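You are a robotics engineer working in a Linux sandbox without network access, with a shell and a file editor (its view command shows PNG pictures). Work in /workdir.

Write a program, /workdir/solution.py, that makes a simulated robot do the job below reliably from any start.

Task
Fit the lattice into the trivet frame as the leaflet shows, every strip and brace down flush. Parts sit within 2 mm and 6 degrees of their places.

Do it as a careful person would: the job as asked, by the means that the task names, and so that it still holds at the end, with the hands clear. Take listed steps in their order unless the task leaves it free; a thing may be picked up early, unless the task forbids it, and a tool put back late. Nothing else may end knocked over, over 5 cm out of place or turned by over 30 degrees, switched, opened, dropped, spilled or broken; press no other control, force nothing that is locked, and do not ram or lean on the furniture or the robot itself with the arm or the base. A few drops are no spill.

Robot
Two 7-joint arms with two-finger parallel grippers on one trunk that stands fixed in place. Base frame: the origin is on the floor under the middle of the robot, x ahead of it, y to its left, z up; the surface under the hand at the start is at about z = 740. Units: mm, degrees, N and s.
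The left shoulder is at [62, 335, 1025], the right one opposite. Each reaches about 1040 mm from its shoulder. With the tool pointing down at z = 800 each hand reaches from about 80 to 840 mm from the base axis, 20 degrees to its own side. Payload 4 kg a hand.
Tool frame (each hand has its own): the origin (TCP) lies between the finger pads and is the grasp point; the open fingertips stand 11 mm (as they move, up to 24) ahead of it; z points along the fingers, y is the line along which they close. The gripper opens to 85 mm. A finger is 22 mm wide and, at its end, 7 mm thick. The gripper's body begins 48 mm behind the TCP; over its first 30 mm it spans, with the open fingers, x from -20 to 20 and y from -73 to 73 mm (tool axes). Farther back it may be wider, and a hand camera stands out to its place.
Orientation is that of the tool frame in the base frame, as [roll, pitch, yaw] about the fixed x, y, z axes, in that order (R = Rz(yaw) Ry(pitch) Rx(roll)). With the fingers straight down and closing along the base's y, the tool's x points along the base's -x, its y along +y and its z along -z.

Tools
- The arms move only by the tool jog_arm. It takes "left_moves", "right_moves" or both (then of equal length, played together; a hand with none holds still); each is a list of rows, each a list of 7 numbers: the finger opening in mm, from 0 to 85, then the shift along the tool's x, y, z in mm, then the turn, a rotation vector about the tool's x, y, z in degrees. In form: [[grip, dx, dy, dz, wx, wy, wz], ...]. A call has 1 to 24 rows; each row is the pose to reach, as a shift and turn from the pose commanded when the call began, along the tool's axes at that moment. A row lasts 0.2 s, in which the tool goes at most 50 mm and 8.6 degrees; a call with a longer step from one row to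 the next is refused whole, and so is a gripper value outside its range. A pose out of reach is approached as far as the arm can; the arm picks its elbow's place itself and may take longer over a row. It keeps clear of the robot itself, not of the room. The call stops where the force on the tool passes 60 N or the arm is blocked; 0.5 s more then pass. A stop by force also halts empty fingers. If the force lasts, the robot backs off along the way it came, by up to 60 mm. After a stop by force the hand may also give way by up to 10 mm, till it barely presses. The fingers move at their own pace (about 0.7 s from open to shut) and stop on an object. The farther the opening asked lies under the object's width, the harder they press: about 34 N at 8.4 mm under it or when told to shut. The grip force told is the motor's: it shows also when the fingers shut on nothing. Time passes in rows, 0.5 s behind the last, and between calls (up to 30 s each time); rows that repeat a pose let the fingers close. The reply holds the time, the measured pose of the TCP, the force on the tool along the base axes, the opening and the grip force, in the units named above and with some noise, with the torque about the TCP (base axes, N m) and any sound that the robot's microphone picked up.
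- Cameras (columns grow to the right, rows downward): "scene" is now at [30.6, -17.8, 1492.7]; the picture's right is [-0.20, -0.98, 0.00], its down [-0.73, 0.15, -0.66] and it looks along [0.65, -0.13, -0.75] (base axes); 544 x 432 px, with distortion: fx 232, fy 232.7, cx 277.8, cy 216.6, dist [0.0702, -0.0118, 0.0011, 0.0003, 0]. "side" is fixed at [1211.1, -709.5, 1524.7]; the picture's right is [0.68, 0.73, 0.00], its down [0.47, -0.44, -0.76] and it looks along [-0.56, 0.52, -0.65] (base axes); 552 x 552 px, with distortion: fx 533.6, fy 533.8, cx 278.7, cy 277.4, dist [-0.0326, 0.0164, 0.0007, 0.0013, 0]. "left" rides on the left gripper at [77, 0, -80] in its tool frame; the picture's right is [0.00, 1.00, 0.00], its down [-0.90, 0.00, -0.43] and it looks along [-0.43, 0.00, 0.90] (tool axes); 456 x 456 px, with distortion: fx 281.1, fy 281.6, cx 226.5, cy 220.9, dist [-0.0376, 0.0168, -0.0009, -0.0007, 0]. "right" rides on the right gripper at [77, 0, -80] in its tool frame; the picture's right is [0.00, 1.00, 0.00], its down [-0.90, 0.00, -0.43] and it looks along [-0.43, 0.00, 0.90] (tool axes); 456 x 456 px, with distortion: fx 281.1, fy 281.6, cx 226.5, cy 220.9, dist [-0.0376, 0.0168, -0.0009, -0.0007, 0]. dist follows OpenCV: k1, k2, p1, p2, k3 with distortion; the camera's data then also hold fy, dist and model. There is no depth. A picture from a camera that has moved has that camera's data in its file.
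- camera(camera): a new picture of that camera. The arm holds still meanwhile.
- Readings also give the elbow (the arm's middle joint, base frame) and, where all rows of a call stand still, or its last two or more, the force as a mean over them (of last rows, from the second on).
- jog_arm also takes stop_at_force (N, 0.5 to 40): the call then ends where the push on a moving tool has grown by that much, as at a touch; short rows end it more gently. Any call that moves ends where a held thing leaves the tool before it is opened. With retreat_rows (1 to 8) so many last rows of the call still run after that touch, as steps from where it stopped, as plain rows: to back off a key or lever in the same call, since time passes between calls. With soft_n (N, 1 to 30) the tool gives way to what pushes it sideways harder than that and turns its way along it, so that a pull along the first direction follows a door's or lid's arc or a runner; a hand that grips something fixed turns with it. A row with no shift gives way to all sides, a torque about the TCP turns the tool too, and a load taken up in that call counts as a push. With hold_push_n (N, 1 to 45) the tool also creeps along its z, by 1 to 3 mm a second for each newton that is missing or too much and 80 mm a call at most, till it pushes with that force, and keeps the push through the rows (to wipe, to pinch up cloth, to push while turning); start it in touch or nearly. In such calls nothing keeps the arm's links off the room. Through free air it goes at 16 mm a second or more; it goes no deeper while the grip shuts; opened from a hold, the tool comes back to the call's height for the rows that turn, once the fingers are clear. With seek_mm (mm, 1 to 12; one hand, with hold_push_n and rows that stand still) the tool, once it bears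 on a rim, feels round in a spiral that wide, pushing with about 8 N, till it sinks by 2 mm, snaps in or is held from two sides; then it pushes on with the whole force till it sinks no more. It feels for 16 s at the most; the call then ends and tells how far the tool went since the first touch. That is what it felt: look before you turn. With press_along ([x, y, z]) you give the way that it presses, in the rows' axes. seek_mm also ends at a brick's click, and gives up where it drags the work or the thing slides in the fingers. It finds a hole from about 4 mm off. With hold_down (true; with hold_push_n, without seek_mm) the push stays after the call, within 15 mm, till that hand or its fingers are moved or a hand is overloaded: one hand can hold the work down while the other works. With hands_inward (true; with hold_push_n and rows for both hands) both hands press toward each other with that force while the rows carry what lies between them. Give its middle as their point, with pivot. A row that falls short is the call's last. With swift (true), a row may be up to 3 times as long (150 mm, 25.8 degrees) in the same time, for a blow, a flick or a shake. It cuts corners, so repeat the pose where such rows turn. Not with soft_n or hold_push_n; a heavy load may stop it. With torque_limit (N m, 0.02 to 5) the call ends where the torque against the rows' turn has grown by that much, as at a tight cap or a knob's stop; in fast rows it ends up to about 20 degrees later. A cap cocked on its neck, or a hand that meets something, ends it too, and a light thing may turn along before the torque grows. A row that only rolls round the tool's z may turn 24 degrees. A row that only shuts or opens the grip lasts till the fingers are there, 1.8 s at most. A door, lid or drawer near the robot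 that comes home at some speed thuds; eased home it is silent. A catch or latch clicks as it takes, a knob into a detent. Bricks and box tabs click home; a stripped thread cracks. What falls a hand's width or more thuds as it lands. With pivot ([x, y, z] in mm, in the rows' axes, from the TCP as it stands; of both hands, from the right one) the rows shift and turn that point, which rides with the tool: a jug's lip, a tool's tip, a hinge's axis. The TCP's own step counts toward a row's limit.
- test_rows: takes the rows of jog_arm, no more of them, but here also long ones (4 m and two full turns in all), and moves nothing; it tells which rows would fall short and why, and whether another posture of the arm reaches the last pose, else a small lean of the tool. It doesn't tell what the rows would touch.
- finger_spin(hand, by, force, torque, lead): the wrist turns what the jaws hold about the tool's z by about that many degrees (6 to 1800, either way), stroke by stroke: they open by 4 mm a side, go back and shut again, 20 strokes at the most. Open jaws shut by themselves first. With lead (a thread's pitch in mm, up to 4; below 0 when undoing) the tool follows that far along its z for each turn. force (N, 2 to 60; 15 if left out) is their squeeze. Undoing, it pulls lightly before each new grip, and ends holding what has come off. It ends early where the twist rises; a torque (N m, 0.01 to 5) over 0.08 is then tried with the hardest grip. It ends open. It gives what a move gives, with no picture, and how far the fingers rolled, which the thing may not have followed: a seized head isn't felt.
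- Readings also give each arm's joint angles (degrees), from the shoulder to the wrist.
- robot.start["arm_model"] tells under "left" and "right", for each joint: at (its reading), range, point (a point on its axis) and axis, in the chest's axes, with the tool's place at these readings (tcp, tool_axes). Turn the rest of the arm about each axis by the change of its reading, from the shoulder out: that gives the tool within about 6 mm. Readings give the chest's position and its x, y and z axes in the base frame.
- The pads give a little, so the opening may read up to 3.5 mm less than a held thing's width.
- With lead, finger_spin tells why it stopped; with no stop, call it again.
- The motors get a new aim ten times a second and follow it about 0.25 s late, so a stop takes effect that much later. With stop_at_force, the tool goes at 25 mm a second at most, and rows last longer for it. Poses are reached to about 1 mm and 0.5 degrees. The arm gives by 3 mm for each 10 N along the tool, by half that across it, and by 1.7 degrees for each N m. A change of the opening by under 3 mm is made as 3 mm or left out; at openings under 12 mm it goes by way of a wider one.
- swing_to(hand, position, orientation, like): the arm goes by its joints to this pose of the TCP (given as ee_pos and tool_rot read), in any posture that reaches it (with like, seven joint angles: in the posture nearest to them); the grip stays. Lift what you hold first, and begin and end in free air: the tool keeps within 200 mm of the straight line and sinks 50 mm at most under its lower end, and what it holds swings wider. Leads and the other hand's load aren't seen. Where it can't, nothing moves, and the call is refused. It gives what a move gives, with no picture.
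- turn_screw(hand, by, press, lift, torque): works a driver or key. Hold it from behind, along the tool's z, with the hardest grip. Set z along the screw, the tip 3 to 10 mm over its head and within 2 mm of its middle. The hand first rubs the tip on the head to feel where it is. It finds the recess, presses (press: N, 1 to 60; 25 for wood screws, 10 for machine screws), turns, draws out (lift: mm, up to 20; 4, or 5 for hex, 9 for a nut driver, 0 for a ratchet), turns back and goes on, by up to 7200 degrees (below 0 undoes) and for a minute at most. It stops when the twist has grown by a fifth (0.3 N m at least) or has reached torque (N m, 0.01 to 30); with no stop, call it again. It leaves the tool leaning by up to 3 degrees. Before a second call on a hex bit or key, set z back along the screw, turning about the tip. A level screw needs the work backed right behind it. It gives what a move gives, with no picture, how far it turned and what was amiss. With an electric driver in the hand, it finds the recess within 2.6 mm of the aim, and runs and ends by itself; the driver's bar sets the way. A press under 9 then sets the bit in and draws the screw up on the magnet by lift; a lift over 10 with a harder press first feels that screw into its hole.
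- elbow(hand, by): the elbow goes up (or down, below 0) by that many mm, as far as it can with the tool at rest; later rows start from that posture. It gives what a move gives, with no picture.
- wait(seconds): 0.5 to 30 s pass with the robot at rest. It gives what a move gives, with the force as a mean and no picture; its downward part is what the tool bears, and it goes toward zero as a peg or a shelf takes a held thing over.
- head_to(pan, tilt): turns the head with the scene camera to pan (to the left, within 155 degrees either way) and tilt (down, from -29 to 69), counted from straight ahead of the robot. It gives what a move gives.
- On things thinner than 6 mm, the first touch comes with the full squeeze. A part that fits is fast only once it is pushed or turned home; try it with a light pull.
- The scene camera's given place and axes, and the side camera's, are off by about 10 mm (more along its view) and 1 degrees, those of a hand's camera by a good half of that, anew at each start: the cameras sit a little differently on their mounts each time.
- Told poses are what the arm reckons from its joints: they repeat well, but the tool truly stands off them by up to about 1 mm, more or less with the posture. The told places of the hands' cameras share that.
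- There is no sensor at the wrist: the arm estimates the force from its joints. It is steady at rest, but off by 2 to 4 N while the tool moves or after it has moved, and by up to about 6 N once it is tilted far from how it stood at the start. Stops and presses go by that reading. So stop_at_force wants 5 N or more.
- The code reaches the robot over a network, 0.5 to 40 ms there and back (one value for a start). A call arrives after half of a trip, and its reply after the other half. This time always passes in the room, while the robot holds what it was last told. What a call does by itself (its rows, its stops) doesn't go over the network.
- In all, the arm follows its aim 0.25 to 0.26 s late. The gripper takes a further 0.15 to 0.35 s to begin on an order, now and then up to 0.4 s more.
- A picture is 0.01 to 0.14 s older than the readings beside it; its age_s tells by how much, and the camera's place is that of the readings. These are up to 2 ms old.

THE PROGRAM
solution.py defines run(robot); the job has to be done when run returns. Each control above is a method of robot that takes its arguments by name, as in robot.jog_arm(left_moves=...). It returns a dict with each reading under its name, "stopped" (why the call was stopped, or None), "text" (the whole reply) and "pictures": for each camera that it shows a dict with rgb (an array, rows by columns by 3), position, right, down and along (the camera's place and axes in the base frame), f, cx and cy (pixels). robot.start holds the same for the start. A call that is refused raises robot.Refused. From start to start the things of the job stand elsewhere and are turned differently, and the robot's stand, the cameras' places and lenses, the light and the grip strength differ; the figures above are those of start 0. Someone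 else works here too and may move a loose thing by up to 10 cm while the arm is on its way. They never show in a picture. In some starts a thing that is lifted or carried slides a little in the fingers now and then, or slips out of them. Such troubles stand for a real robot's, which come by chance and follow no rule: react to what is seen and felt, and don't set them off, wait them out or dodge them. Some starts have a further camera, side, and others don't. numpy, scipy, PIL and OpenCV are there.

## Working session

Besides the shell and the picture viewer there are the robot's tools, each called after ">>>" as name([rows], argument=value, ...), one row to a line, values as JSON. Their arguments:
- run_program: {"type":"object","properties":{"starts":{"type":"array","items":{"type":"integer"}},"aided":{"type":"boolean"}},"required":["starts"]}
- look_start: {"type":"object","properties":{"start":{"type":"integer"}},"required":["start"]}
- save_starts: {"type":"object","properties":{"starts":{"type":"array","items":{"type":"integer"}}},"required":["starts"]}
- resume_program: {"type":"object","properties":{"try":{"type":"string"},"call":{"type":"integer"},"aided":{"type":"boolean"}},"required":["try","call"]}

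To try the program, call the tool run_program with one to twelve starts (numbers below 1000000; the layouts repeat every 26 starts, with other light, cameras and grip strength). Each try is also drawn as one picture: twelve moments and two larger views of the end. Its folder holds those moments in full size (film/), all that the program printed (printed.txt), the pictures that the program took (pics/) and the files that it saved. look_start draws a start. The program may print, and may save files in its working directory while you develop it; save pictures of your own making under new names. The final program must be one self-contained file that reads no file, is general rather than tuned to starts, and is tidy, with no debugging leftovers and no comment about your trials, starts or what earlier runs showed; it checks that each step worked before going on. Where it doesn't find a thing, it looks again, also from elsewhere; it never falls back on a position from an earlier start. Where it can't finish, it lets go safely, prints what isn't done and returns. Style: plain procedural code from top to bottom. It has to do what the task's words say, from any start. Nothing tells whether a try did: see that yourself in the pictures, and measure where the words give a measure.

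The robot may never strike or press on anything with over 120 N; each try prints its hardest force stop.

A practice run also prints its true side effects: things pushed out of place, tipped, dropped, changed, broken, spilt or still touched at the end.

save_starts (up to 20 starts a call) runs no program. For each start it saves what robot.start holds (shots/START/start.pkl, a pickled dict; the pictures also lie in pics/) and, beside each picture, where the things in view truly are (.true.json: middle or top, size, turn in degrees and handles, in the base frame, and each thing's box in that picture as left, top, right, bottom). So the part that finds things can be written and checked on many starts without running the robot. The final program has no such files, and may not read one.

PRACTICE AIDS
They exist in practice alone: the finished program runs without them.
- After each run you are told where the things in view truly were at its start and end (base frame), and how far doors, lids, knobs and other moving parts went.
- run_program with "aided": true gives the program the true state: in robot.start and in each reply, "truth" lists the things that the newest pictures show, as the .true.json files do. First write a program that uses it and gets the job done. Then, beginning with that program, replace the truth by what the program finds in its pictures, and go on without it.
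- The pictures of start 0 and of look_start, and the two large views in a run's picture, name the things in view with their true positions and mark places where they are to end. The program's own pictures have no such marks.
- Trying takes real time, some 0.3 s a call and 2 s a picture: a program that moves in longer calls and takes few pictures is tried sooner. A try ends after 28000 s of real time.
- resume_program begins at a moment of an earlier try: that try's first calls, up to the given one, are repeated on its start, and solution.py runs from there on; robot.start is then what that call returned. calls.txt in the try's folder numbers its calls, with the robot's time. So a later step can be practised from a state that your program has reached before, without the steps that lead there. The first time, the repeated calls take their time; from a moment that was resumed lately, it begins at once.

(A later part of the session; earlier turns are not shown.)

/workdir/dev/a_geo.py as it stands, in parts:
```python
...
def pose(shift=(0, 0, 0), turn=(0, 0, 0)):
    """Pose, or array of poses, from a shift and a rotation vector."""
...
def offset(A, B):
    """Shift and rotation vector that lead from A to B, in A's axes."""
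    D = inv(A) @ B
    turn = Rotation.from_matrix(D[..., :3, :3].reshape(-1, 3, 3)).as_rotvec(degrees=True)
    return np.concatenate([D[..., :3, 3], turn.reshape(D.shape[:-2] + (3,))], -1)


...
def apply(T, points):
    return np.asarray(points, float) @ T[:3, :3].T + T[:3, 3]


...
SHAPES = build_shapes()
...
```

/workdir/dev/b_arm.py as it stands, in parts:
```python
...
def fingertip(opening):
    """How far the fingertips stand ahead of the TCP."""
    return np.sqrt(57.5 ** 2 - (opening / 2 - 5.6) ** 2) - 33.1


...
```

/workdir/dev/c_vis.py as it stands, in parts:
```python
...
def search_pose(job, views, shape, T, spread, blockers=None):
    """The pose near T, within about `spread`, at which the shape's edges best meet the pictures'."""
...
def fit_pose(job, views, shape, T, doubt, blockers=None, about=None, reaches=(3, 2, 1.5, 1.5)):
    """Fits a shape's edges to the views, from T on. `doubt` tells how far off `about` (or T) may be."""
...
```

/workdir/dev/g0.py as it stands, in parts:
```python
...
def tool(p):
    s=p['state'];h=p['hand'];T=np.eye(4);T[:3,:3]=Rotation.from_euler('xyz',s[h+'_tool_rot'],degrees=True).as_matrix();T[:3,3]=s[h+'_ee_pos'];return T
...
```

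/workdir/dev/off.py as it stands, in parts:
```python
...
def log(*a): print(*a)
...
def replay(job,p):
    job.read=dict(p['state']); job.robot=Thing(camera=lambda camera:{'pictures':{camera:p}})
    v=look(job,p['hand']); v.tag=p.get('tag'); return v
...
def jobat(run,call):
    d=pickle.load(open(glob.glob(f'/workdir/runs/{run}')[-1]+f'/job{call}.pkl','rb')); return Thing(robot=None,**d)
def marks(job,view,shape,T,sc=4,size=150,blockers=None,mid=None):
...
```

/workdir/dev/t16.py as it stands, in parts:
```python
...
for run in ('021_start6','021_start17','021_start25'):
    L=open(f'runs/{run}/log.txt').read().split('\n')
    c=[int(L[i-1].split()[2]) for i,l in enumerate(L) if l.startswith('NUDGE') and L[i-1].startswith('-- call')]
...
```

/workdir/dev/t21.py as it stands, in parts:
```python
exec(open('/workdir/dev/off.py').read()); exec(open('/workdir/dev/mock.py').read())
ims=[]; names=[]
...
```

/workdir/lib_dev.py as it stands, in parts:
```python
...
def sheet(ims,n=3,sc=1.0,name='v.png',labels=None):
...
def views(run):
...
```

```bash
cd /workdir && cat dev/c_vis.py
```

```text
# ---------------------------------------------------------------- pictures and edge fitting

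def told_pose(picture):
    axes = np.stack([picture["right"], picture["down"], picture["along"]], 1)
    return pose(picture["position"], Rotation.from_matrix(axes).as_rotvec(degrees=True))


def look(job, hand):
    """A new picture from a hand's camera, with all that is needed to measure in it."""
    picture = job.robot.camera(camera=hand)["pictures"][hand]
    other = OTHER[hand]
    tool = told_pose(picture) @ inv(job.eye[hand])
    return Thing(hand=hand, picture=picture, tool=tool, told=told_pose(picture),
                 image=cv2.GaussianBlur(picture["rgb"].astype(np.float32), (0, 0), 0.7),
                 fingers=placed(tool, finger_boxes(job.read[hand + "_grip_width"])),
                 other_arm=placed(tool_pose(job, other), hand_boxes(job.read[other + "_grip_width"])))


def camera_pose(job, view):
    return view.told @ job.mount[view.hand]


def pixels(view, Q):
    """Pixels of points that are given in the camera's axes."""
    p = view.picture
    depth = np.maximum(Q[..., 2], 1e-3)
    x, y = Q[..., 0] / depth, Q[..., 1] / depth
    k1, k2, p1, p2, k3 = (float(k) for k in p["dist"])
    r = np.minimum(x * x + y * y, 2.0)
    stretch = 1 + r * (k1 + r * (k2 + r * k3))
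    return np.stack([p["cx"] + p["f"] * (x * stretch + 2 * p1 * x * y + p2 * (r + 2 * x * x)),
                     p["cy"] + p["fy"] * (y * stretch + 2 * p2 * x * y + p1 * (r + 2 * y * y))], -1)


def in_sight(job, view, points, blockers=None, border=3, hands=True):
    """Pixels of base-frame points, and which of the points the view shows."""
    camera = camera_pose(job, view)
    at = pixels(view, apply(inv(camera), points))
    shown = ((at > border) & (at < np.array(view.image.shape[1::-1]) - 1 - border)).all(-1)
    B = [grown(view.fingers, job.mount_doubt), grown(view.other_arm, job.mount_doubt + 1)] if hands else [boxes()]
    B.append(leaflet_boxes(job))
    if blockers is not None:
        B.append(blockers)
    shown[shown] = ~hidden(camera[:3, 3], points[shown], np.vstack(B))
    return at, shown


def sample(image, at):
    """The image's values at an array of pixels."""
    flat = at.reshape(-1, 2).astype(np.float32)
    padded = np.resize(flat, (len(flat) // 512 + 1, 512, 2))
    values = cv2.remap(image, padded, None, cv2.INTER_LINEAR, borderMode=cv2.BORDER_REPLICATE)
    return values.reshape((-1,) + image.shape[2:])[:len(flat)].reshape(at.shape[:-1] + image.shape[2:])


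def seen_edges(job, view, shape, T, blockers=None):
    """The edge samples of a shape at T that the view shows as clean steps."""
    edges = shape["edges"]
    camera = camera_pose(job, view)
    sight = apply(inv(T), camera[:3, 3]) - edges[:, :3]
    distance = norm(sight, axis=1)
    facing = np.stack([dot(sight, edges[:, 6:9]), dot(sight, edges[:, 9:12])], 1) / distance[:, None]
    width = facing * edges[:, 12:14] * view.picture["f"] / distance[:, None]
    clean = (width.max(1) > 2.0) & (norm(np.cross(sight, edges[:, 3:6]), axis=1) > 0.25 * distance)
    edges, width = edges[clean], width[clean]
    B = placed(T, grown(shape["solid"], -0.2))
    points = apply(T, edges[:, :3])
    shown = in_sight(job, view, points, B if blockers is None else np.vstack([B, blockers]))[1]
    edges, width = edges[shown], width[shown].min(1)
    outward = edges[:, 6:9] + edges[:, 9:12]
    return Thing(view=view, eye=inv(camera), points=edges[:, :3] - EASED * outward, along=edges[:, 3:6],
                 outward=outward, outline=width < 1.5, weight=np.where((width > 0.3) & (width < 3.0), 0.25, 1.0))


def edge_geometry(seen, T):
    """Pixels and outward normals of seen edge samples, and their shifts per unit of pose change and of swelling."""
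    M = seen.eye @ T
    at = pixels(seen.view, apply(M, seen.points))
    shifts = np.stack([pixels(seen.view, apply(M, seen.points + 0.1 * axis)) - at for axis in np.eye(3)], -1) * 10
    tangent = unit((shifts @ seen.along[..., None])[..., 0])
    normal = tangent[:, ::-1] * (1, -1)
    normal *= np.where(dot(normal, (shifts @ seen.outward[..., None])[..., 0]) < 0, -1, 1)[:, None]
    per_mm = (normal[:, None] @ shifts)[:, 0]
    return at, normal, np.c_[per_mm, np.radians(np.cross(seen.points, per_mm)), dot(per_mm, seen.outward)]


def across(image, at, normal, steps):
    """The image along each normal, averaged a little along the edge."""
    middle = at[:, None] + normal[:, None] * steps[:, None]
    tangent = normal[:, None, ::-1] * (1, -1)
    return sum(sample(image, middle + k * tangent) for k in (-1, 0, 1)) / 3


def step_strength(profile, span):
    """How much of an edge there is, from 0 to 1, between samples that lie `span` apart."""
    logs = np.log(profile[..., :3] + 25)
    change = norm(logs[:, span:] - logs[:, :-span], axis=-1)
    return change / (change + 0.15)


def search_pose(job, views, shape, T, spread, blockers=None):
    """The pose near T, within about `spread`, at which the shape's edges best meet the pictures'."""
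    spread = np.array(spread, float)
    gains, slopes = [], []
    steps = np.arange(-30.0, 31.0)
    for view in views:
        seen = seen_edges(job, view, shape, T, blockers)
        if len(seen.points) > 5:
            some = np.linspace(0, len(seen.points) - 1, min(len(seen.points), 900 // len(views))).astype(int)
            at, normal, slope = (values[some] for values in edge_geometry(seen, T))
            gains.append(step_strength(across(view.image, at, normal, np.r_[-31, steps, 31]), 2))
            slopes.append(slope[:, :6])
    if not gains:
        return T
    gain, slope = np.vstack(gains), np.vstack(slopes)
    gain[:, [0, -1]] = 0.2
    rows = np.arange(len(gain)) * len(steps)
    middle, scatter = np.zeros(6), np.diag(spread ** 2)
    for _ in range(8):
        tries = job.random.multivariate_normal(middle, scatter, 400)
        blur = max(0.3, 0.25 * np.std((tries - middle) @ slope.T))
        smooth = cv2.GaussianBlur(gain, (2 * int(3 * blur) + 3, 1), blur).ravel()
        index = np.clip(tries @ slope.T + 30.5, 0, 60).astype(int)
        scores = smooth[index + rows].mean(1) - 0.002 * ((tries / spread) ** 2).sum(1)
        best = tries[np.argsort(-scores)[:25]]
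        middle, scatter = best.mean(0), 1.3 * np.cov(best.T) + 0.05 * scatter
    return nudged(T, middle)


def edge_offsets(seen, T, reach):
    """How far, in pixels, the picture's edge lies from each sample; with its contrast and the pose's slopes."""
    at, normal, slope = edge_geometry(seen, T)
    steps = np.arange(-reach - 1, reach + 1.1, 0.5)
    profile = across(seen.view.image, at, normal, steps)
    change = norm(profile[:, 2:] - profile[:, :-2], axis=-1)
    before, here, after, steps = change[:, :-2], change[:, 1:-1], change[:, 2:], steps[2:-2]
    peaks = np.where((here >= before) & (here > after), here, 0) * np.exp(-0.5 * (steps / reach) ** 2)
    pick = np.arange(len(at)), peaks.argmax(1)
    fraction = 0.25 * (before - after)[pick] / np.minimum((before - 2 * here + after)[pick], -1e-6)
    contrast = np.where(peaks[pick] > 0, here[pick], 0)
    return steps[pick[1]] + np.clip(fraction, -0.5, 0.5), contrast, slope


def fit_pose(job, views, shape, T, doubt, blockers=None, about=None, reaches=(3, 2, 1.5, 1.5)):
    """Fits a shape's edges to the views, from T on. `doubt` tells how far off `about` (or T) may be."""
    about = T if about is None else about
    prior = 1 / np.r_[doubt, 0.15] ** 2
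    seens = [seen_edges(job, view, shape, T, blockers) for view in views]
    seens = [seen for seen in seens if len(seen.points) > 5]
    if not seens:
        return Thing(pose=T, support=0.0, count=0, firmness=np.diag(prior[:6]))
    trust = np.concatenate([seen.weight for seen in seens])
    for reach in reaches:
        miss, contrast, slope = (np.concatenate(c) for c in zip(*[edge_offsets(seen, T, reach) for seen in seens]))
        drift, step = np.r_[offset(about, T), 0], np.zeros(7)
        for _ in range(4):
            left = miss - slope @ step
            weight = trust * contrast ** 2 / (contrast ** 2 + 60) / (1 + (3 * left / reach) ** 2) ** 2
            firmness = slope.T @ (weight[:, None] * slope) + np.diag(prior)
            step = np.linalg.solve(firmness, slope.T @ (weight * miss) - prior * drift)
        T = nudged(T, step[:6])
    good = (np.abs(miss - slope @ step) < 0.8) & (contrast > 5)
    return Thing(pose=T, support=np.average(good, weights=trust), count=len(good), firmness=inv(inv(firmness)[:6, :6]))


# ---------------------------------------------------------------- finding the large things

AREA = np.array([[330.0, -660.0], [960.0, 660.0]])
WARMTH, REDNESS, GREENNESS = (1, 0, -1), (1, -1, 0), (-0.5, 1, -0.5)
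CLOTH = 0.42


def tint(view, weights):
    """A mix of the logarithms of red, green and blue, for each pixel."""
    return np.log(view.image + 20) @ np.array(weights, np.float32)


def area_points(cell, height):
    x, y = (np.arange(low, high, cell) for low, high in AREA.T)
    return grid(x, y, [height]), (len(x), len(y))


def top_view(job, views, images, height, cell):
    """Mean of the views' images on a level plane over the work area, and where any of them shows it."""
    points, size = area_points(cell, height)
    total, count = np.zeros(len(points), np.float32), np.zeros(len(points), np.float32)
    for view, image in zip(views, images):
        at, shown = in_sight(job, view, points)
        total[shown] += sample(image, at[shown])
        count += shown
    return (total / np.maximum(count, 1)).reshape(size), (count > 0).astype(np.float32).reshape(size)


def find_rectangle(job, values, shown, cell, half, band, turns):
    """Level pose at which a rim of width `band` round a rectangle stands out most in a top view."""
    size = int((norm(half) + 20) / cell)
    around = grid(*[np.arange(-size, size + 1) * cell] * 2, [0])
    best = (-np.inf, None)
    for turn in turns:
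        local = apply(pose(turn=(0, 0, -turn)), around)[:, :2].reshape(2 * size + 1, -1, 2)
        beyond = np.abs(local) - half
        depth = -beyond.max(-1)
        rim = (depth > 0) & (depth < band)
        beside = (depth > -14) & (depth < band + 14) & ~rim
        score = 0
        for side in (beyond[..., 0] > beyond[..., 1], beyond[..., 0] <= beyond[..., 1]):
            means, cover = [], 1
            for region in (rim & side, beside & side):
                kernel = region.astype(np.float32) / region.sum()
                share = cv2.filter2D(shown, -1, kernel, borderType=cv2.BORDER_CONSTANT)
                means.append(cv2.filter2D(values, -1, kernel, borderType=cv2.BORDER_CONSTANT) / (share + 1e-3))
                cover = np.minimum(cover, share)
            score = score + np.sqrt(np.maximum((means[0] - means[1]) * np.clip(2.5 * cover - 0.75, 0, 1), 0)) / 2
        if score.max() ** 2 > best[0]:
            cells = np.array(np.unravel_index(score.argmax(), score.shape))
            best = (score.max() ** 2, pose(np.r_[AREA[0] + cell * cells, job.bench], (0, 0, turn)))
    return best


def find_frame(job, views, least=0.7):
    """Pose of the frame, but for quarter turns, from its reddish rim; None if it isn't in the views."""
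    redness = [np.clip(tint(view, REDNESS), -0.1, 0.45) for view in views]
    fits = []
    for height in job.mount_doubt * np.array([0.0, -1.4, 1.4]):
        values, shown = top_view(job, views, redness, job.bench + RIM + height, 4.0)
        score, T = find_rectangle(job, values, shown, 4.0, (103, 103), 14, np.arange(-45, 45, 4))
        if score > 0.06:
            doubt = 0.5 + job.mount_doubt / 2
            T = search_pose(job, views, SHAPES["frame"], raised(T, height), (3, 3, doubt, 0.4, 0.4, 1.5))
            fits.append(fit_pose(job, views, SHAPES["frame"], T, (9, 9, 2 * doubt, 2, 2, 4)))
            if fits[-1].support > 0.95 or job.mount_doubt == 0:
                break
    return max([fit for fit in fits if fit.support > least and fit.count > 200], key=lambda fit: fit.support, default=None)


def solve_mounts(job, views, fits):
    """The cameras' true places on the hands, the frame's pose and each view's misfit, from fits of the frame in single views."""
    seen = [inv(camera_pose(job, view)) @ fit.pose for view, fit in zip(views, fits)]
    arm_doubt = np.diag(np.array([0.4, 0.4, 0.4, 0.06, 0.06, 0.06]) ** 2)
    weights = [np.linalg.cholesky(inv(inv(fit.firmness) + arm_doubt)).T for fit in fits]
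    level = pose(np.r_[fits[0].pose[:2, 3], BENCH], (0, 0, heading(fits[0].pose)))

    def unpack(x):
        return {"left": nudged(np.eye(4), x[:6]), "right": nudged(np.eye(4), x[6:12])}, nudged(level, x[12:])

    def misses(x):
        mount, frame = unpack(x)
        rows = [x[:12] / np.tile((10, 10, 15, 1.5, 1.5, 1.5), 2), x[14:17] / (0.5, 0.05, 0.05)]
        for view, M, weight in zip(views, seen, weights):
            miss = offset(frame, view.told @ mount[view.hand] @ M)
            rows.append(weight @ miss)
        return np.concatenate(rows)

    solved = least_squares(misses, np.zeros(18), loss="soft_l1", f_scale=2.0)
    return *unpack(solved.x), np.abs(solved.fun[15:]).reshape(-1, 6).max(1)


def heading(T):
    return np.degrees(np.arctan2(T[1, 0], T[0, 0]))


def find_leaflet(job, views):
    """Pose of the leaflet, which stands facing the frame, from the dark pictures on its sheet."""
    spots = np.array([(-150, 194, 34, 1.0), (-49, 193, 34, 0.45), (52, 193, 34, 0.45), (153, 193, 34, 0.45),
                      (-148, 58, 34, 0.4), (-21, 72, 54, 1.0), (131, 66, 58, 1.0)])
    sheet = grid(np.arange(-198, 199, 18), np.arange(12, 240, 18), [0])
    inside = spots[:, 2] - norm(sheet[:, None, :2] - spots[:, :2], axis=-1)
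    ink = (np.clip(0.5 + inside / 16, 0, 1) * spots[:, 3]).max(1)
    sheet = apply(LEAFLET_FACE, sheet)
    darkness = [cv2.GaussianBlur(-tint(view, (0, 1, 0)), (0, 0), 3.0) for view in views]
    masks = [open_pixels(job, view, boxes()) for view in views]

    def stands(rows):
        turn = pose(job.frame[:3, 3], rows[:, 2:] * UP)
        return turn @ pose(np.c_[-rows[:, 0], rows[:, 1], np.zeros(len(rows))])

    def likeness(rows, some):
        T = stands(rows).astype(np.float32)
        points = sheet[some].astype(np.float32) @ T[:, :3, :3].transpose(0, 2, 1) + T[:, None, :3, 3]
        total, count = np.zeros((2,) + points.shape[:2], np.float32)
        for view, dark, free in zip(views, darkness, masks):
            eye = inv(camera_pose(job, view)).astype(np.float32)
            at = pixels(view, points @ eye[:3, :3].T + eye[:3, 3])
            shown = sample(free, at) > 0.99
            total += shown * sample(dark, at)
            count += shown
        weight = np.minimum(count, 2)
        share = weight / (weight.sum(1, keepdims=True) + 1e-3)
        a, b = (v - dot(v, share)[:, None] for v in (total / np.maximum(count, 1), ink[some]))
        match = dot(a * b, share) / np.sqrt((dot(a * a, share) + 0.02) * (dot(b * b, share) + 0.01))
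        return match * np.sqrt(np.minimum((count > 0).mean(1) / 0.5, 1))

    rows = grid(np.arange(110, 460, 16), np.arange(-250, 251, 20), np.arange(0, 360, 6))
    scores = np.concatenate([likeness(some, slice(0, None, 3)) for some in np.array_split(rows, 12)])
    for scale in (1.0, 0.5, 0.25):
        rows = np.repeat(rows[np.argsort(-scores)[:20]], 60, 0)
        rows += job.random.normal(0, scale * np.array([8, 14, 3]), rows.shape)
        scores = likeness(rows, slice(None))
    log("leaflet", round(scores.max(), 2), stands(rows)[scores.argmax(), :2, 3], round(heading(stands(rows)[scores.argmax()])))
    return stands(rows)[scores.argmax()] if scores.max() > 0.55 else None


def open_pixels(job, view, blockers, step=4):
    """1 where the picture shows the room, 0 on its border and where it shows fingers or one of the boxes."""
    height, width = view.image.shape[:2]
    p, camera = view.picture, camera_pose(job, view)
    at = grid(np.arange(0, height, step), np.arange(0, width, step))[:, ::-1] + (step - 1) / 2
    rays = np.c_[np.zeros((len(at), 2)), np.ones(len(at))]
    for _ in range(3):
        rays[:, :2] += (at - pixels(view, rays)) / p["f"]
    B = np.vstack([grown(view.fingers, job.mount_doubt + 1), blockers])
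    free = ~hidden(camera[:3, 3], apply(camera, 900 * rays), B)
    free = cv2.resize(free.reshape(len(range(0, height, step)), -1).astype(np.float32), (width, height))
    free[[0, -1]] = free[:, [0, -1]] = 0
    return free
```

```bash
cd /workdir && export OMP_NUM_THREADS=1 && cat > dev/t22.py <<'E'
exec(open('/workdir/dev/off.py').read())
job=jobat('022_start25',1092)
part=job.loose[0]
ps=lib_dev.views('022_start25')
ims=[]
for n in (233,234,235,236,237,238):
    v=replay(job,ps[n])
    ims.append(marks(job,v,'brace',part.pose,sc=3,size=150))
sheet(ims,3,labels=[233,234,235,236,237,238])
E
python3 dev/t22.py
```

```text
(no output)
```

View /workdir/v.png

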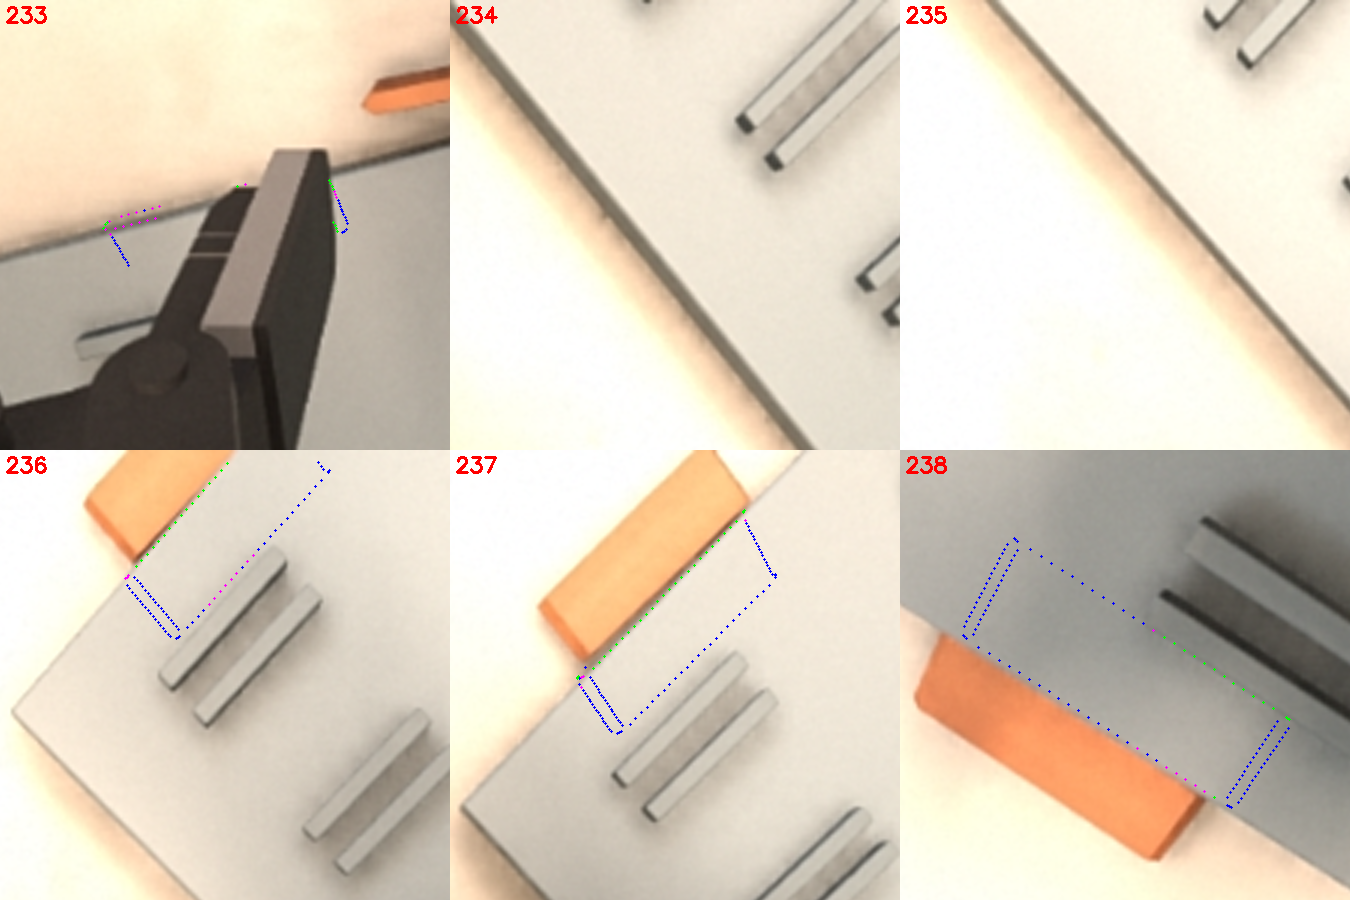

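```bash
cd /workdir && export OMP_NUM_THREADS=1 && L=runs/022_start24/log.txt; n=$(grep -n "slid too far" $L | head -1 | cut -d: -f1); sed -n "$((n-14)),$((n+22))p" $L | cut -c1-230; echo ......; n=$(grep -n "did not go in" $L | head -1 | cut -d: -f1); sed -n "$((n-16)),\$p" $L | cut -c1-260 | head -70
```

```text
  work 0.81 437 [-0.06 -0.06  0.58  0.03  0.03 -0.07]
  held [151, 152] 0.88 141 [ 0.    0.04 -0.13  0.05  0.72 -0.1 ]
  trace 21:0.0 20:-0.1 19:-0.1 18:-0.3 17:0.9 16:0.0 15:-0.4 14:0.6 13:-0.1 11:0.0 9:0.3 7:-0.2 5:0.1 3:-0.2 1:0.8 0:0.4 -1:1.4 -2:2.4
  seated [153, 154] 0.0 0.4 0.79 [-0.14  0.99]
-- call 730 t 944.7 cpu 76 MB 315
PICK brace [734.57 192.55 760.47] left 0.0 5.0 [  0.     0.    22.32   0.   180.     0.  ] 12.0
  last look 155 0.97 68 [-1.09  0.01 -0.03  0.01  0.01  0.45]
  closed 4.8 5.0 F=[0.3, -1.0, 0.2] w=4.8 ff=27.9
-- call 737 t 956.0 cpu 78 MB 315
INSERT brace left [69. 23.]
  work 0.86 629 [ 0.38  0.16  0.24  0.03  0.01 -0.06]
  held [156] 0.83 88 [ 0.58 -0.03 -0.45 -0.07  1.36  0.14]
  work 0.84 519 [ 0.13 -0.12  0.2   0.03 -0.01  0.02]
  held [157] 0.81 49 [-5.63 -0.42  2.32 -0.13 -9.3   0.27] first 0.59 87
TROUBLE the brace has slid too far in the fingers 
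-- call 744 t 965.3 cpu 78 MB 315
  frame 158 0.91 [-0.83  0.22  0.31  0.02  0.01 -0.01]
-- call 748 t 975.0 cpu 79 MB 315
PUT DOWN [490.   317.94 748.57]
-- call 754 t 995.5 cpu 89 MB 315
  cand 0.71 [492.5 325. ] 58 11 brace 0.97 394 [491.58 323.07 749.16] True
inspect brace [491.56 323.45 748.57] 58.9 [0. 0. 1.] 0.9 163
-- call 765 t 1005.8 cpu 91 MB 315
PICK brace [491.56 323.45 748.57] left 0.0 5.0 [  0.     0.    22.32   0.   180.     0.  ] 12.0
  last look 164 0.92 68 [-0.01 -0.01 -0.02  0.01  0.02  0.92]
  closed 4.8 5.0 F=[-0.2, 0.4, -0.1] w=4.8 ff=28.7
-- call 772 t 1016.9 cpu 93 MB 315
INSERT brace left [69. 23.]
  work 0.87 636 [ 0.82 -0.25  0.21  0.04  0.01 -0.01]
  held [165] 0.82 88 [ 0.6   0.01 -0.26  0.    1.13  0.15]
  work 0.85 524 [ 0.17  0.15  0.16  0.03 -0.   -0.  ]
  held [166] 0.74 86 [-1.92 -0.08 -5.18  0.07  9.4   0.23] first 0.59 84
  trace 21:0.0 20:0.1 19:-0.3 18:-0.3 17:-0.4 16:-0.2 15:-0.6 14:-0.5 13:-0.5 11:-0.4 9:-0.1 7:-0.3 5:0.6 3:-0.4 1:1.0 0:1.7 w1.2 -1:2.1 w1.7
  seated [167, 168] 0.0 0.7 0.88 [ 2.56 12.41]
  frame 169 0.88 [-0.84 -0.03  0.45  0.02  0.01  0.02]
FLUSH 8 0.87[ 2.6 12.2]
PRESS brace [69. 23.] right 16.8
......
PICK brace [776.67 387.42 742.07] left 31.7 18.0 [ -21.88   24.14    0.    -14.71  119.84 -119.84] 12.0
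  last look 252 0.82 110 [ 0.2   0.01 -0.03  0.01 -0.03 -0.08]
  floor -1.0 -0.7534516090437364 F=[0.6, -0.1, 1.4] w=30.4 ff=0.0
  closed 18.0 18.0 F=[0.3, 0.1, 2.2] w=18.0 ff=18.1
-- call 1137 t 1570.5 cpu 157 MB 315
HAND OVER left [ 576.1  -184.79  943.39] [-0.03 -0.57 -0.82] [  15.54    0.    -26.18    9.42   -0.   -179.75] 14.5
  held [253] 0.96 67 [-0.08  0.61  0.41  0.04  0.02 -0.62]
  held [254] 0.8 42 [ 0.33 -1.13 -0.09 -0.01  0.    0.49]
  closed 5.2 5.0 F=[-1.5, -3.5, 0.8] w=5.2 ff=28.9
-- call 1149 t 1588.6 cpu 157 MB 315
INSERT brace right [ 23. -69.]
  work 0.8 574 [ 0.16  0.61  0.93  0.05 -0.01  0.08]
  held [255] 0.85 40 [-2.43 -0.01  0.06  0.05  0.68 -0.12]
  work 0.83 445 [-0.17  0.11  0.98  0.01 -0.03 -0.02]
  held [256] 0.83 42 [-0.52  0.02  0.19  0.04  1.65 -0.09]
  trace 21:-0.4 20:-0.3 19:-0.4 18:-0.5 17:0.6 16:1.6 w1.6 w1.6 w1.6 w1.6 w1.6 w1.5 15:2.4 w2.6 w2.6 w2.6 w2.6 w2.6 w2.6
TROUBLE the brace did not go in 
-- call 1181 t 1670.9 cpu 157 MB 315
  elbow right 39
    rose 36 [ 0.28  0.18 -0.17  0.1  -0.1   0.  ] 1.6 None
  frame 257 0.91 [ 0.27 -0.16 -0.17  0.03  0.02 -0.05]
-- call 1189 t 1684.6 cpu 158 MB 315
HAND OVER right [ 597.08 -171.97  921.94] [0.33 0.93 0.14] [   2.54    0.    -26.18    9.42   -0.   -179.75] 7.9
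  elbow left 19
    rose 14 [-0.23 -0.32  0.95  0.06  0.11  0.08] 1.2 None
  held [258] 0.71 42 [ 1.36  0.37  0.32 -0.    0.16  0.07]
  held [259] 0.9 68 [ 2.4  -2.26 -0.06 -0.08 -1.21  0.19]
  closed 4.8 5.0 F=[1.2, 1.7, -2.0] w=4.8 ff=27.9
-- call 1201 t 1702.9 cpu 158 MB 315
INSERT brace left [ 23. -69.]
  work 0.84 611 [ 0.11 -0.01  0.4   0.04  0.   -0.  ]
  held [260, 261] 0.87 145 [ 0.06 -0.1   0.74 -0.23  0.85  0.13]
  work 0.8 484 [-0.16  0.13  0.48  0.04 -0.01  0.01]
  held [262, 263] 0.82 133 [-0.03 -0.01 -0.38 -0.14  0.32 -0.09]
  trace 21:-0.4 20:-0.3 19:-0.5 18:-0.6 17:-0.6 16:-0.5 15:-0.6 14:-0.4 13:-1.0 11:-0.5 9:-0.4 7:-0.3 5:-0.7 3:-0.8 1:-0.7 0:-0.8 -1:0.1 -2:1.1 -3:2.1
  seated [264, 265] 0.0 -0.9 0.89 [ 0.34 -0.2 ]
-- call 1240 t 1742.1 cpu 159 MB 315
  frame 266 0.91 [-0.39 -0.19  0.5   0.03  0.04 -0.01]
  elbow right 22
    rose 18 [ 0.09  0.23 -0.43  0.01  0.08 -0.11] 1.3 None
  elbow right 33
    rose 31 [-0.05 -0.05 -0.18  0.07 -0.03 -0.09] 1.5 None
FLUSH 8 0.86[-0.5  0. ] 0.89[-0.3  0. ] 0.82[ 0.1 -0.3] 0.94[-0.   0.3] 0.88[0.1 0.3] 0.88[-0.   0.3] 0.96[ 0.3 -0. ] 0.92[-0.1  0.3] 0.89[0.4 0.2] 0.82[0.4 0.4] 0.92[0.2 0.2] 0.89[0. 0.] 0.79[ 0.1 -0.1] 0.80[0.3 0.1]
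-- call 1266 t 1794.7 cpu 164 MB 315
  frame 275 0.9 [0.25 0.08 0.23 0.03 0.02 0.01]
DRAG [644.19  -6.67 739.57] [720.23 -20.24 739.57] right 1.6333455795661964 [69.   96.   40.38]
  closed 14.0 14 F=[0.0, -1.2, 0.9] w=14.0 ff=30.7
  dragged F=[-6.1, 1.1, 1.8] w=14.0 ff=30.6 [ 2.97 -3.56  0.56  0.5  -0.   -0.1 ]
  frame 277 0.91 [3.12 4.19 0.13 0.02 0.01 0.  ]
-- call 1279 t 1818.5 cpu 164 MB 315
```

```bash
cd /workdir && grep -hE "STOP|BUG|rose|floor" runs/022_*/log.txt | cut -c1-150 | awk '{k=$1; c[k]++; if (c[k]<=14) print} END {for (k in c) print k, c[k]}'; grep -E "NUDGE|bearing|drawn" runs/022_start24/log.txt | cut -c1-200
```

```text
    rose 10 [ 0.09 -0.27 -0.3  -0.1   0.    0.  ] 1.3 None
    rose 16 [-0.09 -0.1   0.03 -0.06 -0.01  0.09] 1.2 None
    rose 12 [ 0.25 -0.07 -0.15  0.12 -0.   -0.1 ] 1.2 None
    rose 11 [ 0.1   0.06 -0.21  0.02 -0.02  0.1 ] 1.2 None
    rose 18 [-0.14  0.26 -0.31 -0.03  0.03 -0.09] 1.5 None
    rose 13 [-0.03 -0.04 -0.3  -0.01 -0.01 -0.1 ] 1.1 None
    rose 14 [-0.33  0.22 -0.44 -0.03  0.02 -0.07] 1.1 None
    rose 11 [ 0.6  -0.59  0.41 -0.   -0.   -0.  ] 1.2 None
    rose 13 [ 0.34 -0.25 -0.03 -0.04  0.05  0.07] 1.3 None
    rose 12 [ 0.09  0.05 -0.1  -0.   -0.    0.  ] 1.2 None
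  floor -2.0 -0.693942183837521 F=[-1.0, 1.2, 3.9] w=30.0 ff=0.1
    rose 18 [ 0.01 -0.1   0.02 -0.    0.   -0.  ] 1.2 None
  floor -2.0 -0.7088680699927181 F=[-0.4, -0.9, 3.4] w=30.0 ff=0.0
    rose 13 [ 0.7   0.1  -0.83 -0.07 -0.03  0.09] 1.1 None
    rose 10 [-0.11  0.07 -0.06  0.02 -0.03  0.09] 1.2 None
    rose 15 [ 0.1  0.3 -0.2  0.   0.  -0.1] 1.2 None
  floor -2.0 -1.1118992226720366 F=[1.2, -0.7, 2.8] w=30.1 ff=0.1
  floor -3.0 -1.3023637553735625 F=[-1.4, 0.7, 5.0] w=30.1 ff=0.1
  floor -2.0 -1.0244445693601847 F=[1.4, 1.1, 2.4] w=30.4 ff=0.0
  floor -2.0 -0.5084347972400565 F=[1.0, 0.9, 2.7] w=30.4 ff=0.3
  floor -3.0 -1.766207616967904 F=[-0.4, -0.3, 4.2] w=30.4 ff=0.3
  floor 1.0 3.9217193605182956 F=[-2.3, -0.7, 9.3] w=24.4 ff=0.0
  floor -2.0 -1.4336265156755417 F=[1.2, 0.9, 3.3] w=30.4 ff=0.0
  floor -2.0 -1.0426253400175938 F=[-1.8, -0.4, 4.4] w=30.4 ff=0.4
  floor -3.0 -1.5441736325519742 F=[-0.4, -1.8, 5.3] w=30.4 ff=0.1
  floor 0.0 -0.0791315508469097 F=[1.7, 1.5, 0.5] w=24.8 ff=0.0
  floor -3.0 -1.892990175941918 F=[1.2, 1.5, 3.5] w=30.0 ff=0.1
  floor -3.0 -2.9758292591735653 F=[0.6, -1.5, 1.5] w=30.0 ff=0.1
rose 93
floor 19
NUDGE brace [779.93 185.25 742.07] left [ 76.32 199.3   -0.  ] [-156.98  270.48   -0.  ] [ 780.1   185.42  771.09   16.97  -16.97 -135.  ]
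  bearing -0.07763923015534147 F=[-0.1, 0.3, 4.7] w=0.0 ff=21.2
  drawn -2.877639230155296 F=[2.0, -1.2, -0.6] w=0.0 ff=25.1 [ 0.21  0.23 -0.23 -0.1   0.   -0.  ]
NUDGE brace [802.4  239.17 742.07] left [ 12.06 113.63   0.  ] [-75.96 292.33   0.  ] [805.17 236.4  770.8  -11.31 -11.31 -45.  ]
  bearing 0.03559692879935028 F=[0.2, -0.6, 2.8] w=0.0 ff=20.9
  drawn -3.0644030712005588 F=[0.7, -1.5, -1.4] w=0.0 ff=22.2 [-0.37 -0.01 -0.04  0.1   0.1  -0.  ]
NUDGE brace [809.06 312.37 747.99] left [-11.76  74.9    0.  ] [-59.56 120.19   0.  ] [ 811.84  315.14  776.72   11.31  -11.31 -135.  ]
  bearing -5.798856664975119 F=[-0.8, -0.2, 2.0] w=0.0 ff=20.7
  drawn -6.1988566649750965 F=[0.7, -0.3, -2.3] w=0.0 ff=25.4 [-0.13  0.12  0.24 -0.   -0.2  -0.  ]
NUDGE brace [798.57 367.99 742.07] left [-41.05  34.53   0.  ] [-39.92  33.14   0.  ] [805.85 366.04 769.99  -2.07  -7.73 -15.  ]
  bearing -0.1440914463644276 F=[-1.6, -1.0, 3.1] w=0.0 ff=21.5
  drawn -1.7440914463643367 F=[-0.6, -0.4, 2.7] w=0.0 ff=21.0 [-0.72 -0.93 -1.37  0.21 -0.2  -0.1 ]
```

```bash
cd /workdir && export OMP_NUM_THREADS=1 && cat > dev/t23.py <<'E'
exec(open('/workdir/dev/off.py').read())
ps=lib_dev.views('022_start24')
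ims=[]
for call,ns in ((737,(156,157)),(772,(165,166))):
    job=jobat('022_start24',call)
    part=job.held['left']
    for n in ns:
        v=replay(job,ps[n])
        ims.append(marks(job,v,'brace',v.tool@part.pose,sc=3,size=200))
sheet(ims,2,labels=[156,157,165,166])
E
python3 dev/t23.py; grep -h " first " runs/02[0-2]_*/log.txt | cut -c1-120
```

```text
  held [132, 133] 0.82 157 [ 0.36  0.22  0.64  0.01 -1.46 -0.08] first 0.74 159
  held [329, 330] 0.81 136 [-1.43 -0.02  1.    0.01 -6.1  -0.39] first 0.67 151
  held [112] 0.84 156 [ 0.49  1.52  0.75 -0.    0.06  0.82] first 0.73 157
  held [149, 150] 0.73 66 [  1.85   0.05  -3.23  -0.14 -20.75  -0.18] first 0.48 81
  held [152] 0.84 71 [-2.72  0.01  1.87  0.07 19.41  0.1 ] first 0.64 79
  held [214] 0.84 122 [ 8.87  1.4  -5.25 -0.09  9.86 -0.13] first 0.67 122
  held [216] 0.76 122 [ -8.52  -0.65 -19.75  -0.27  34.96  -0.57] first 0.57 62
  held [226] 0.79 66 [  1.55   0.83  29.83   0.73 -39.89  -0.01] first 0.19 111
  held [228] 0.79 122 [-16.88  -1.31 -21.    -0.74  34.94  -0.56] first 0.42 62
  held [280] 0.91 88 [-1.93 -0.02 -3.68  0.06 -0.48  0.09] first 0.76 76
  held [147] 0.84 49 [2.89 0.07 2.02 0.06 1.66 0.23] first 0.6 31
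  held [149] 0.76 91 [  2.91   0.27   1.17   0.05 -19.11  -0.08] first 0.67 36
  held [163] 0.98 96 [-5.35 -4.32  0.3   0.04 -0.08 -1.61] first 0.78 78
  held [165] 0.92 86 [ 5.75  0.44 -0.3  -0.01 -0.18  1.4 ] first 0.69 83
  held [130, 131] 0.91 148 [-0.12 -0.23  0.71 -0.04 -0.05 -0.19] first 0.77 153
  held [157] 0.81 49 [-5.63 -0.42  2.32 -0.13 -9.3   0.27] first 0.59 87
  held [166] 0.74 86 [-1.92 -0.08 -5.18  0.07  9.4   0.23] first 0.59 84
  held [227] 0.84 119 [ 0.17 -2.09 -0.13  0.    0.15  1.56] first 0.76 102
```

View /workdir/v.png

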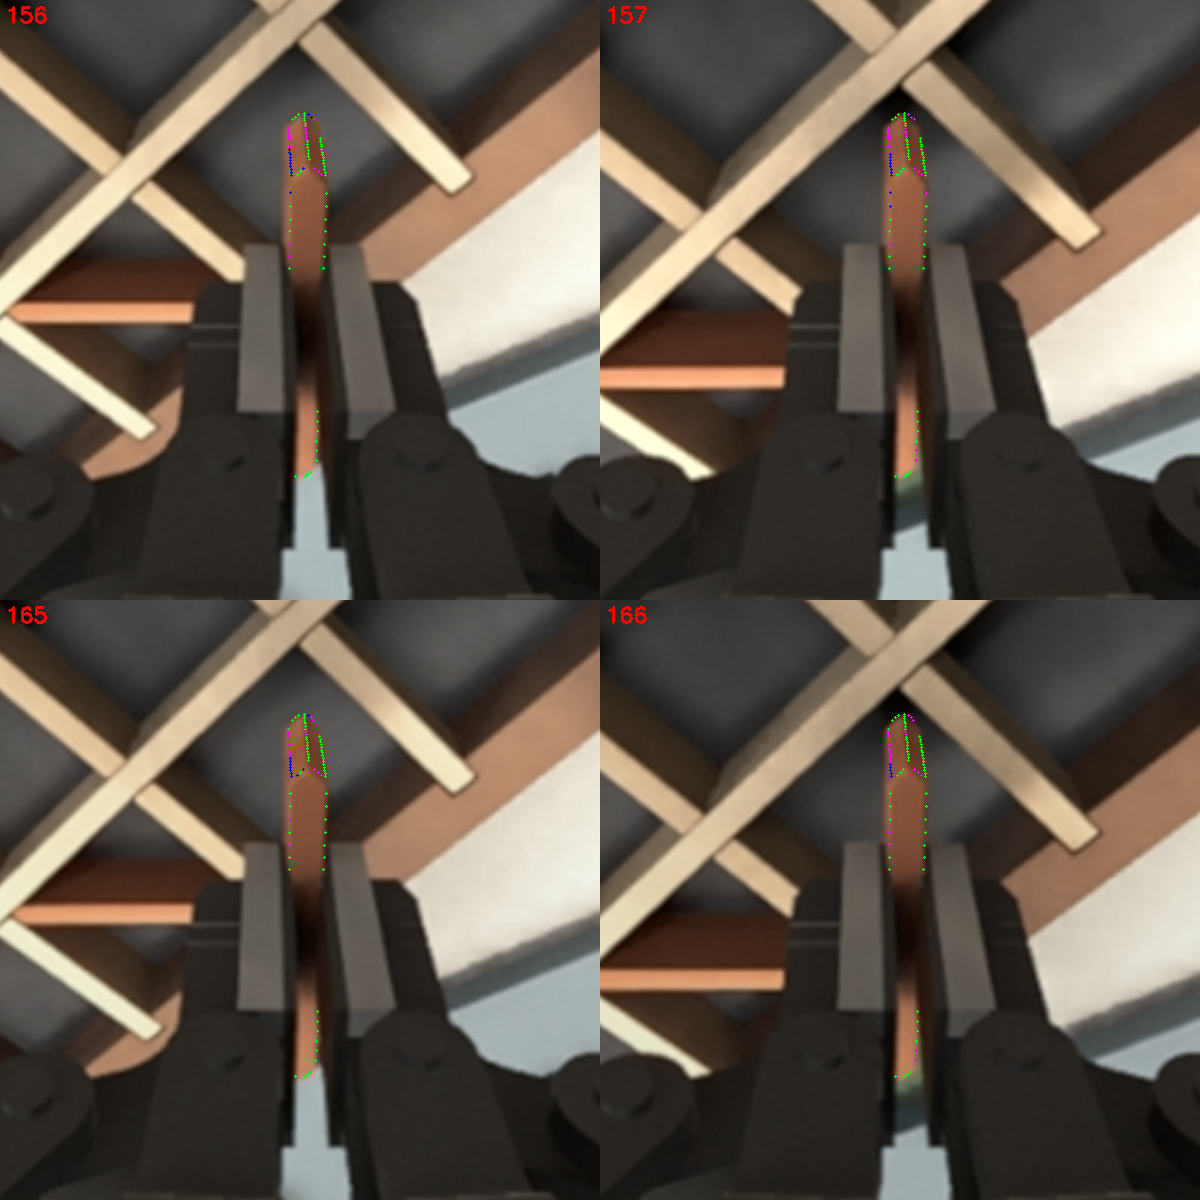

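```bash
cd /workdir && export OMP_NUM_THREADS=1 && cat > dev/t23.py <<'E'
exec(open('/workdir/dev/off.py').read())
ps=lib_dev.views('022_start24')
ims=[]
for call,ns in ((737,(156,157)),(772,(165,166))):
    job=jobat('022_start24',call)
    part=job.held['left']
    for n in ns:
        v=replay(job,ps[n]); v.n=n
        tool=v.tool; guess=part.pose
        loose = np.abs(part.pose[1, :3]) < 0.7
        doubt = np.r_[np.where(loose, 2.5, 1.5), np.where(loose, 0.6, 3.0)]
        edges, tip = SHAPES[part.kind]["edges"], fingertip(part.width)
        x, y, z = apply(guess, edges[:, :3]).T
        off_pads = (np.abs(x) > 13) | (z > tip + 1.5) | (np.abs(y) < part.width / 2 - 1.5)
        shape = dict(SHAPES[part.kind], edges=edges[off_pads])
        f=fit_pose(job,[v],shape,tool@guess,doubt)
        print(n,'plain',round(f.support,2),f.count,offset(tool@guess,f.pose))
        for k in range(4):
            found = search_pose(job, [v], shape, tool @ guess, doubt * 0.7)
            f=fit_pose(job, [v], shape, found, doubt, about=tool @ guess)
            print('   search',round(f.support,2),f.count,offset(tool@guess,found),offset(tool@guess,f.pose))
        ims.append(marks(job,v,shape,f.pose,sc=6,size=110,mid=apply(f.pose,[(0,0,0)])[0]+0))
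        if n in (156,165): part.pose=inv(tool)@f.pose
sheet(ims,2,labels=[156,157,165,166])
E
python3 dev/t23.py
```

```text
156 plain 0.84 84 [ 0.57 -0.03 -0.43 -0.06  1.37  0.13]
   search 0.83 88 [-0.36 -0.26  0.87 -0.04  0.63  0.07] [ 0.58 -0.01 -0.46 -0.06  1.4   0.16]
   search 0.85 84 [ 0.18 -0.26  0.07 -0.03 -0.4   0.19] [ 0.57 -0.04 -0.43 -0.06  1.35  0.13]
   search 0.81 87 [-0.56 -0.27  1.18 -0.1   0.47  0.02] [ 0.57 -0.03 -0.44 -0.06  1.38  0.15]
   search 0.8 88 [-0.04 -0.24  0.97 -0.01  1.85  0.14] [ 0.6  -0.02 -0.5  -0.06  1.36  0.17]
157 plain 0.61 88 [ 0.21 -0.07 -0.29  0.05 -0.79  0.1 ]
   search 0.59 87 [-1.06 -0.26  1.31 -0.07 -0.91  0.07] [ 0.17 -0.07 -0.24  0.02 -0.79  0.1 ]
   search 0.59 87 [-1.   -0.24  1.17 -0.07 -0.87  0.1 ] [ 0.16 -0.07 -0.22  0.02 -0.77  0.11]
   search 0.59 87 [-1.   -0.25  1.27 -0.05 -1.    0.09] [ 0.17 -0.07 -0.23  0.02 -0.78  0.11]
   search 0.59 87 [-0.98 -0.24  1.19 -0.06 -0.94  0.09] [ 0.16 -0.08 -0.22  0.02 -0.8   0.09]
165 plain 0.86 85 [ 0.59 -0.01 -0.2  -0.01  1.03  0.14]
   search 0.79 87 [-0.72 -0.3   1.97 -0.01  1.99  0.02] [ 0.65 -0.02 -0.26  0.01  1.02  0.11]
   search 0.84 88 [-0.63 -0.28  1.38 -0.06  0.86  0.01] [ 0.59 -0.02 -0.19 -0.    1.1   0.11]
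   search 0.82 88 [-0.63 -0.27  1.52  0.    1.32  0.05] [ 0.62  0.01 -0.26 -0.    1.1   0.15]
   search 0.82 88 [-0.81 -0.3   1.83 -0.04  1.37  0.02] [ 0.62 -0.01 -0.25  0.01  1.05  0.13]
166 plain 0.67 86 [ 0.06 -0.08 -0.09  0.06 -1.08  0.15]
   search 0.59 84 [-0.9  -0.23  1.1   0.   -1.16  0.12] [ 0.02 -0.08 -0.05  0.04 -1.13  0.15]
   search 0.59 84 [-0.98 -0.22  1.24 -0.01 -1.1   0.14] [ 0.03 -0.09 -0.07  0.03 -1.12  0.15]
   search 0.59 84 [-0.93 -0.23  1.12 -0.05 -1.03  0.11] [ 0.02 -0.08 -0.07  0.03 -1.11  0.15]
   search 0.6 84 [-0.91 -0.22  1.12 -0.03 -1.01  0.12] [ 0.03 -0.08 -0.07  0.04 -1.1   0.15]
```

```bash
cd /workdir && export OMP_NUM_THREADS=1 && nproc && cat > dev/t24.py <<'E'
exec(open('/workdir/dev/off.py').read())
import re
src=open('/workdir/dev/c_vis.py').read()
i=src.index('def fit_pose'); j=src.index('# ----',i)
exec(src[i:j].replace('np.r_[doubt, 0.15]','np.r_[doubt, SW]').replace('return Thing(pose=T, support=np.average','return Thing(sw=step[6],pose=T, support=np.average').replace('Thing(pose=T, support=0.0','Thing(sw=0,pose=T, support=0.0'))
for run in sys.argv[1:]:
    ps=lib_dev.views(run); L=open(f'runs/{run}/log.txt').read().split('\n')
    rows=[]
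    for i,l in enumerate(L):
        if l.startswith('INSERT brace'):
            call=int(L[i-1].split()[2]); hand=l.split()[2]
            job=jobat(run,call); part=job.held[hand]
            for m in L[i+1:i+12]:
                if m.startswith('--'): break
                if m.startswith('  held'):
                    n=int(re.findall(r'\d+',m)[0]); v=replay(job,ps[n]); tool=v.tool; guess=part.pose
                    loose = np.abs(part.pose[1, :3]) < 0.7
                    doubt = np.r_[np.where(loose, 2.5, 1.5), np.where(loose, 0.6, 3.0)]
                    edges, tip = SHAPES[part.kind]["edges"], fingertip(part.width)
                    x, y, z = apply(guess, edges[:, :3]).T
                    off_pads = (np.abs(x) > 13) | (z > tip + 1.5) | (np.abs(y) < part.width / 2 - 1.5)
                    shape = dict(SHAPES[part.kind], edges=edges[off_pads])
                    r=[]
                    for SW in (0.15,0.4):
                        found = search_pose(job, [v], shape, tool @ guess, doubt * 0.7)
                        f=fit_pose(job, [v], shape, found, doubt, about=tool @ guess); r+=[f.support,f.sw]
                    rows.append(r)
    rows=np.array(rows); print(run,len(rows),'mean',rows.mean(0),'min',np.sort(rows[:,0])[:4],np.sort(rows[:,2])[:4])
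E
for s in 24 25 2 10 12 14 15 20; do python3 dev/t24.py 022_start$s & done; wait
```

```text
1
022_start10 17 mean [0.88 0.07 0.88 0.09] min [0.7  0.76 0.76 0.76] [0.68 0.75 0.77 0.77]
022_start20 16 mean [0.9  0.1  0.91 0.12] min [0.7  0.76 0.77 0.79] [0.71 0.77 0.81 0.81]
022_start12 16 mean [0.86 0.08 0.87 0.11] min [0.73 0.75 0.76 0.8 ] [0.67 0.75 0.78 0.78]
022_start14 16 mean [0.88 0.07 0.88 0.11] min [0.73 0.78 0.81 0.82] [0.6  0.75 0.83 0.85]
022_start15 16 mean [0.96 0.09 0.95 0.12] min [0.9  0.91 0.92 0.92] [0.88 0.89 0.9  0.9 ]
022_start2 16 mean [0.82 0.07 0.84 0.12] min [0.52 0.62 0.68 0.79] [0.54 0.68 0.68 0.83]
022_start25 14 mean [0.89 0.07 0.9  0.1 ] min [0.6  0.82 0.84 0.85] [0.6  0.84 0.86 0.89]
022_start24 20 mean [0.81 0.08 0.84 0.14] min [0.58 0.59 0.72 0.72] [0.45 0.62 0.72 0.76]
```

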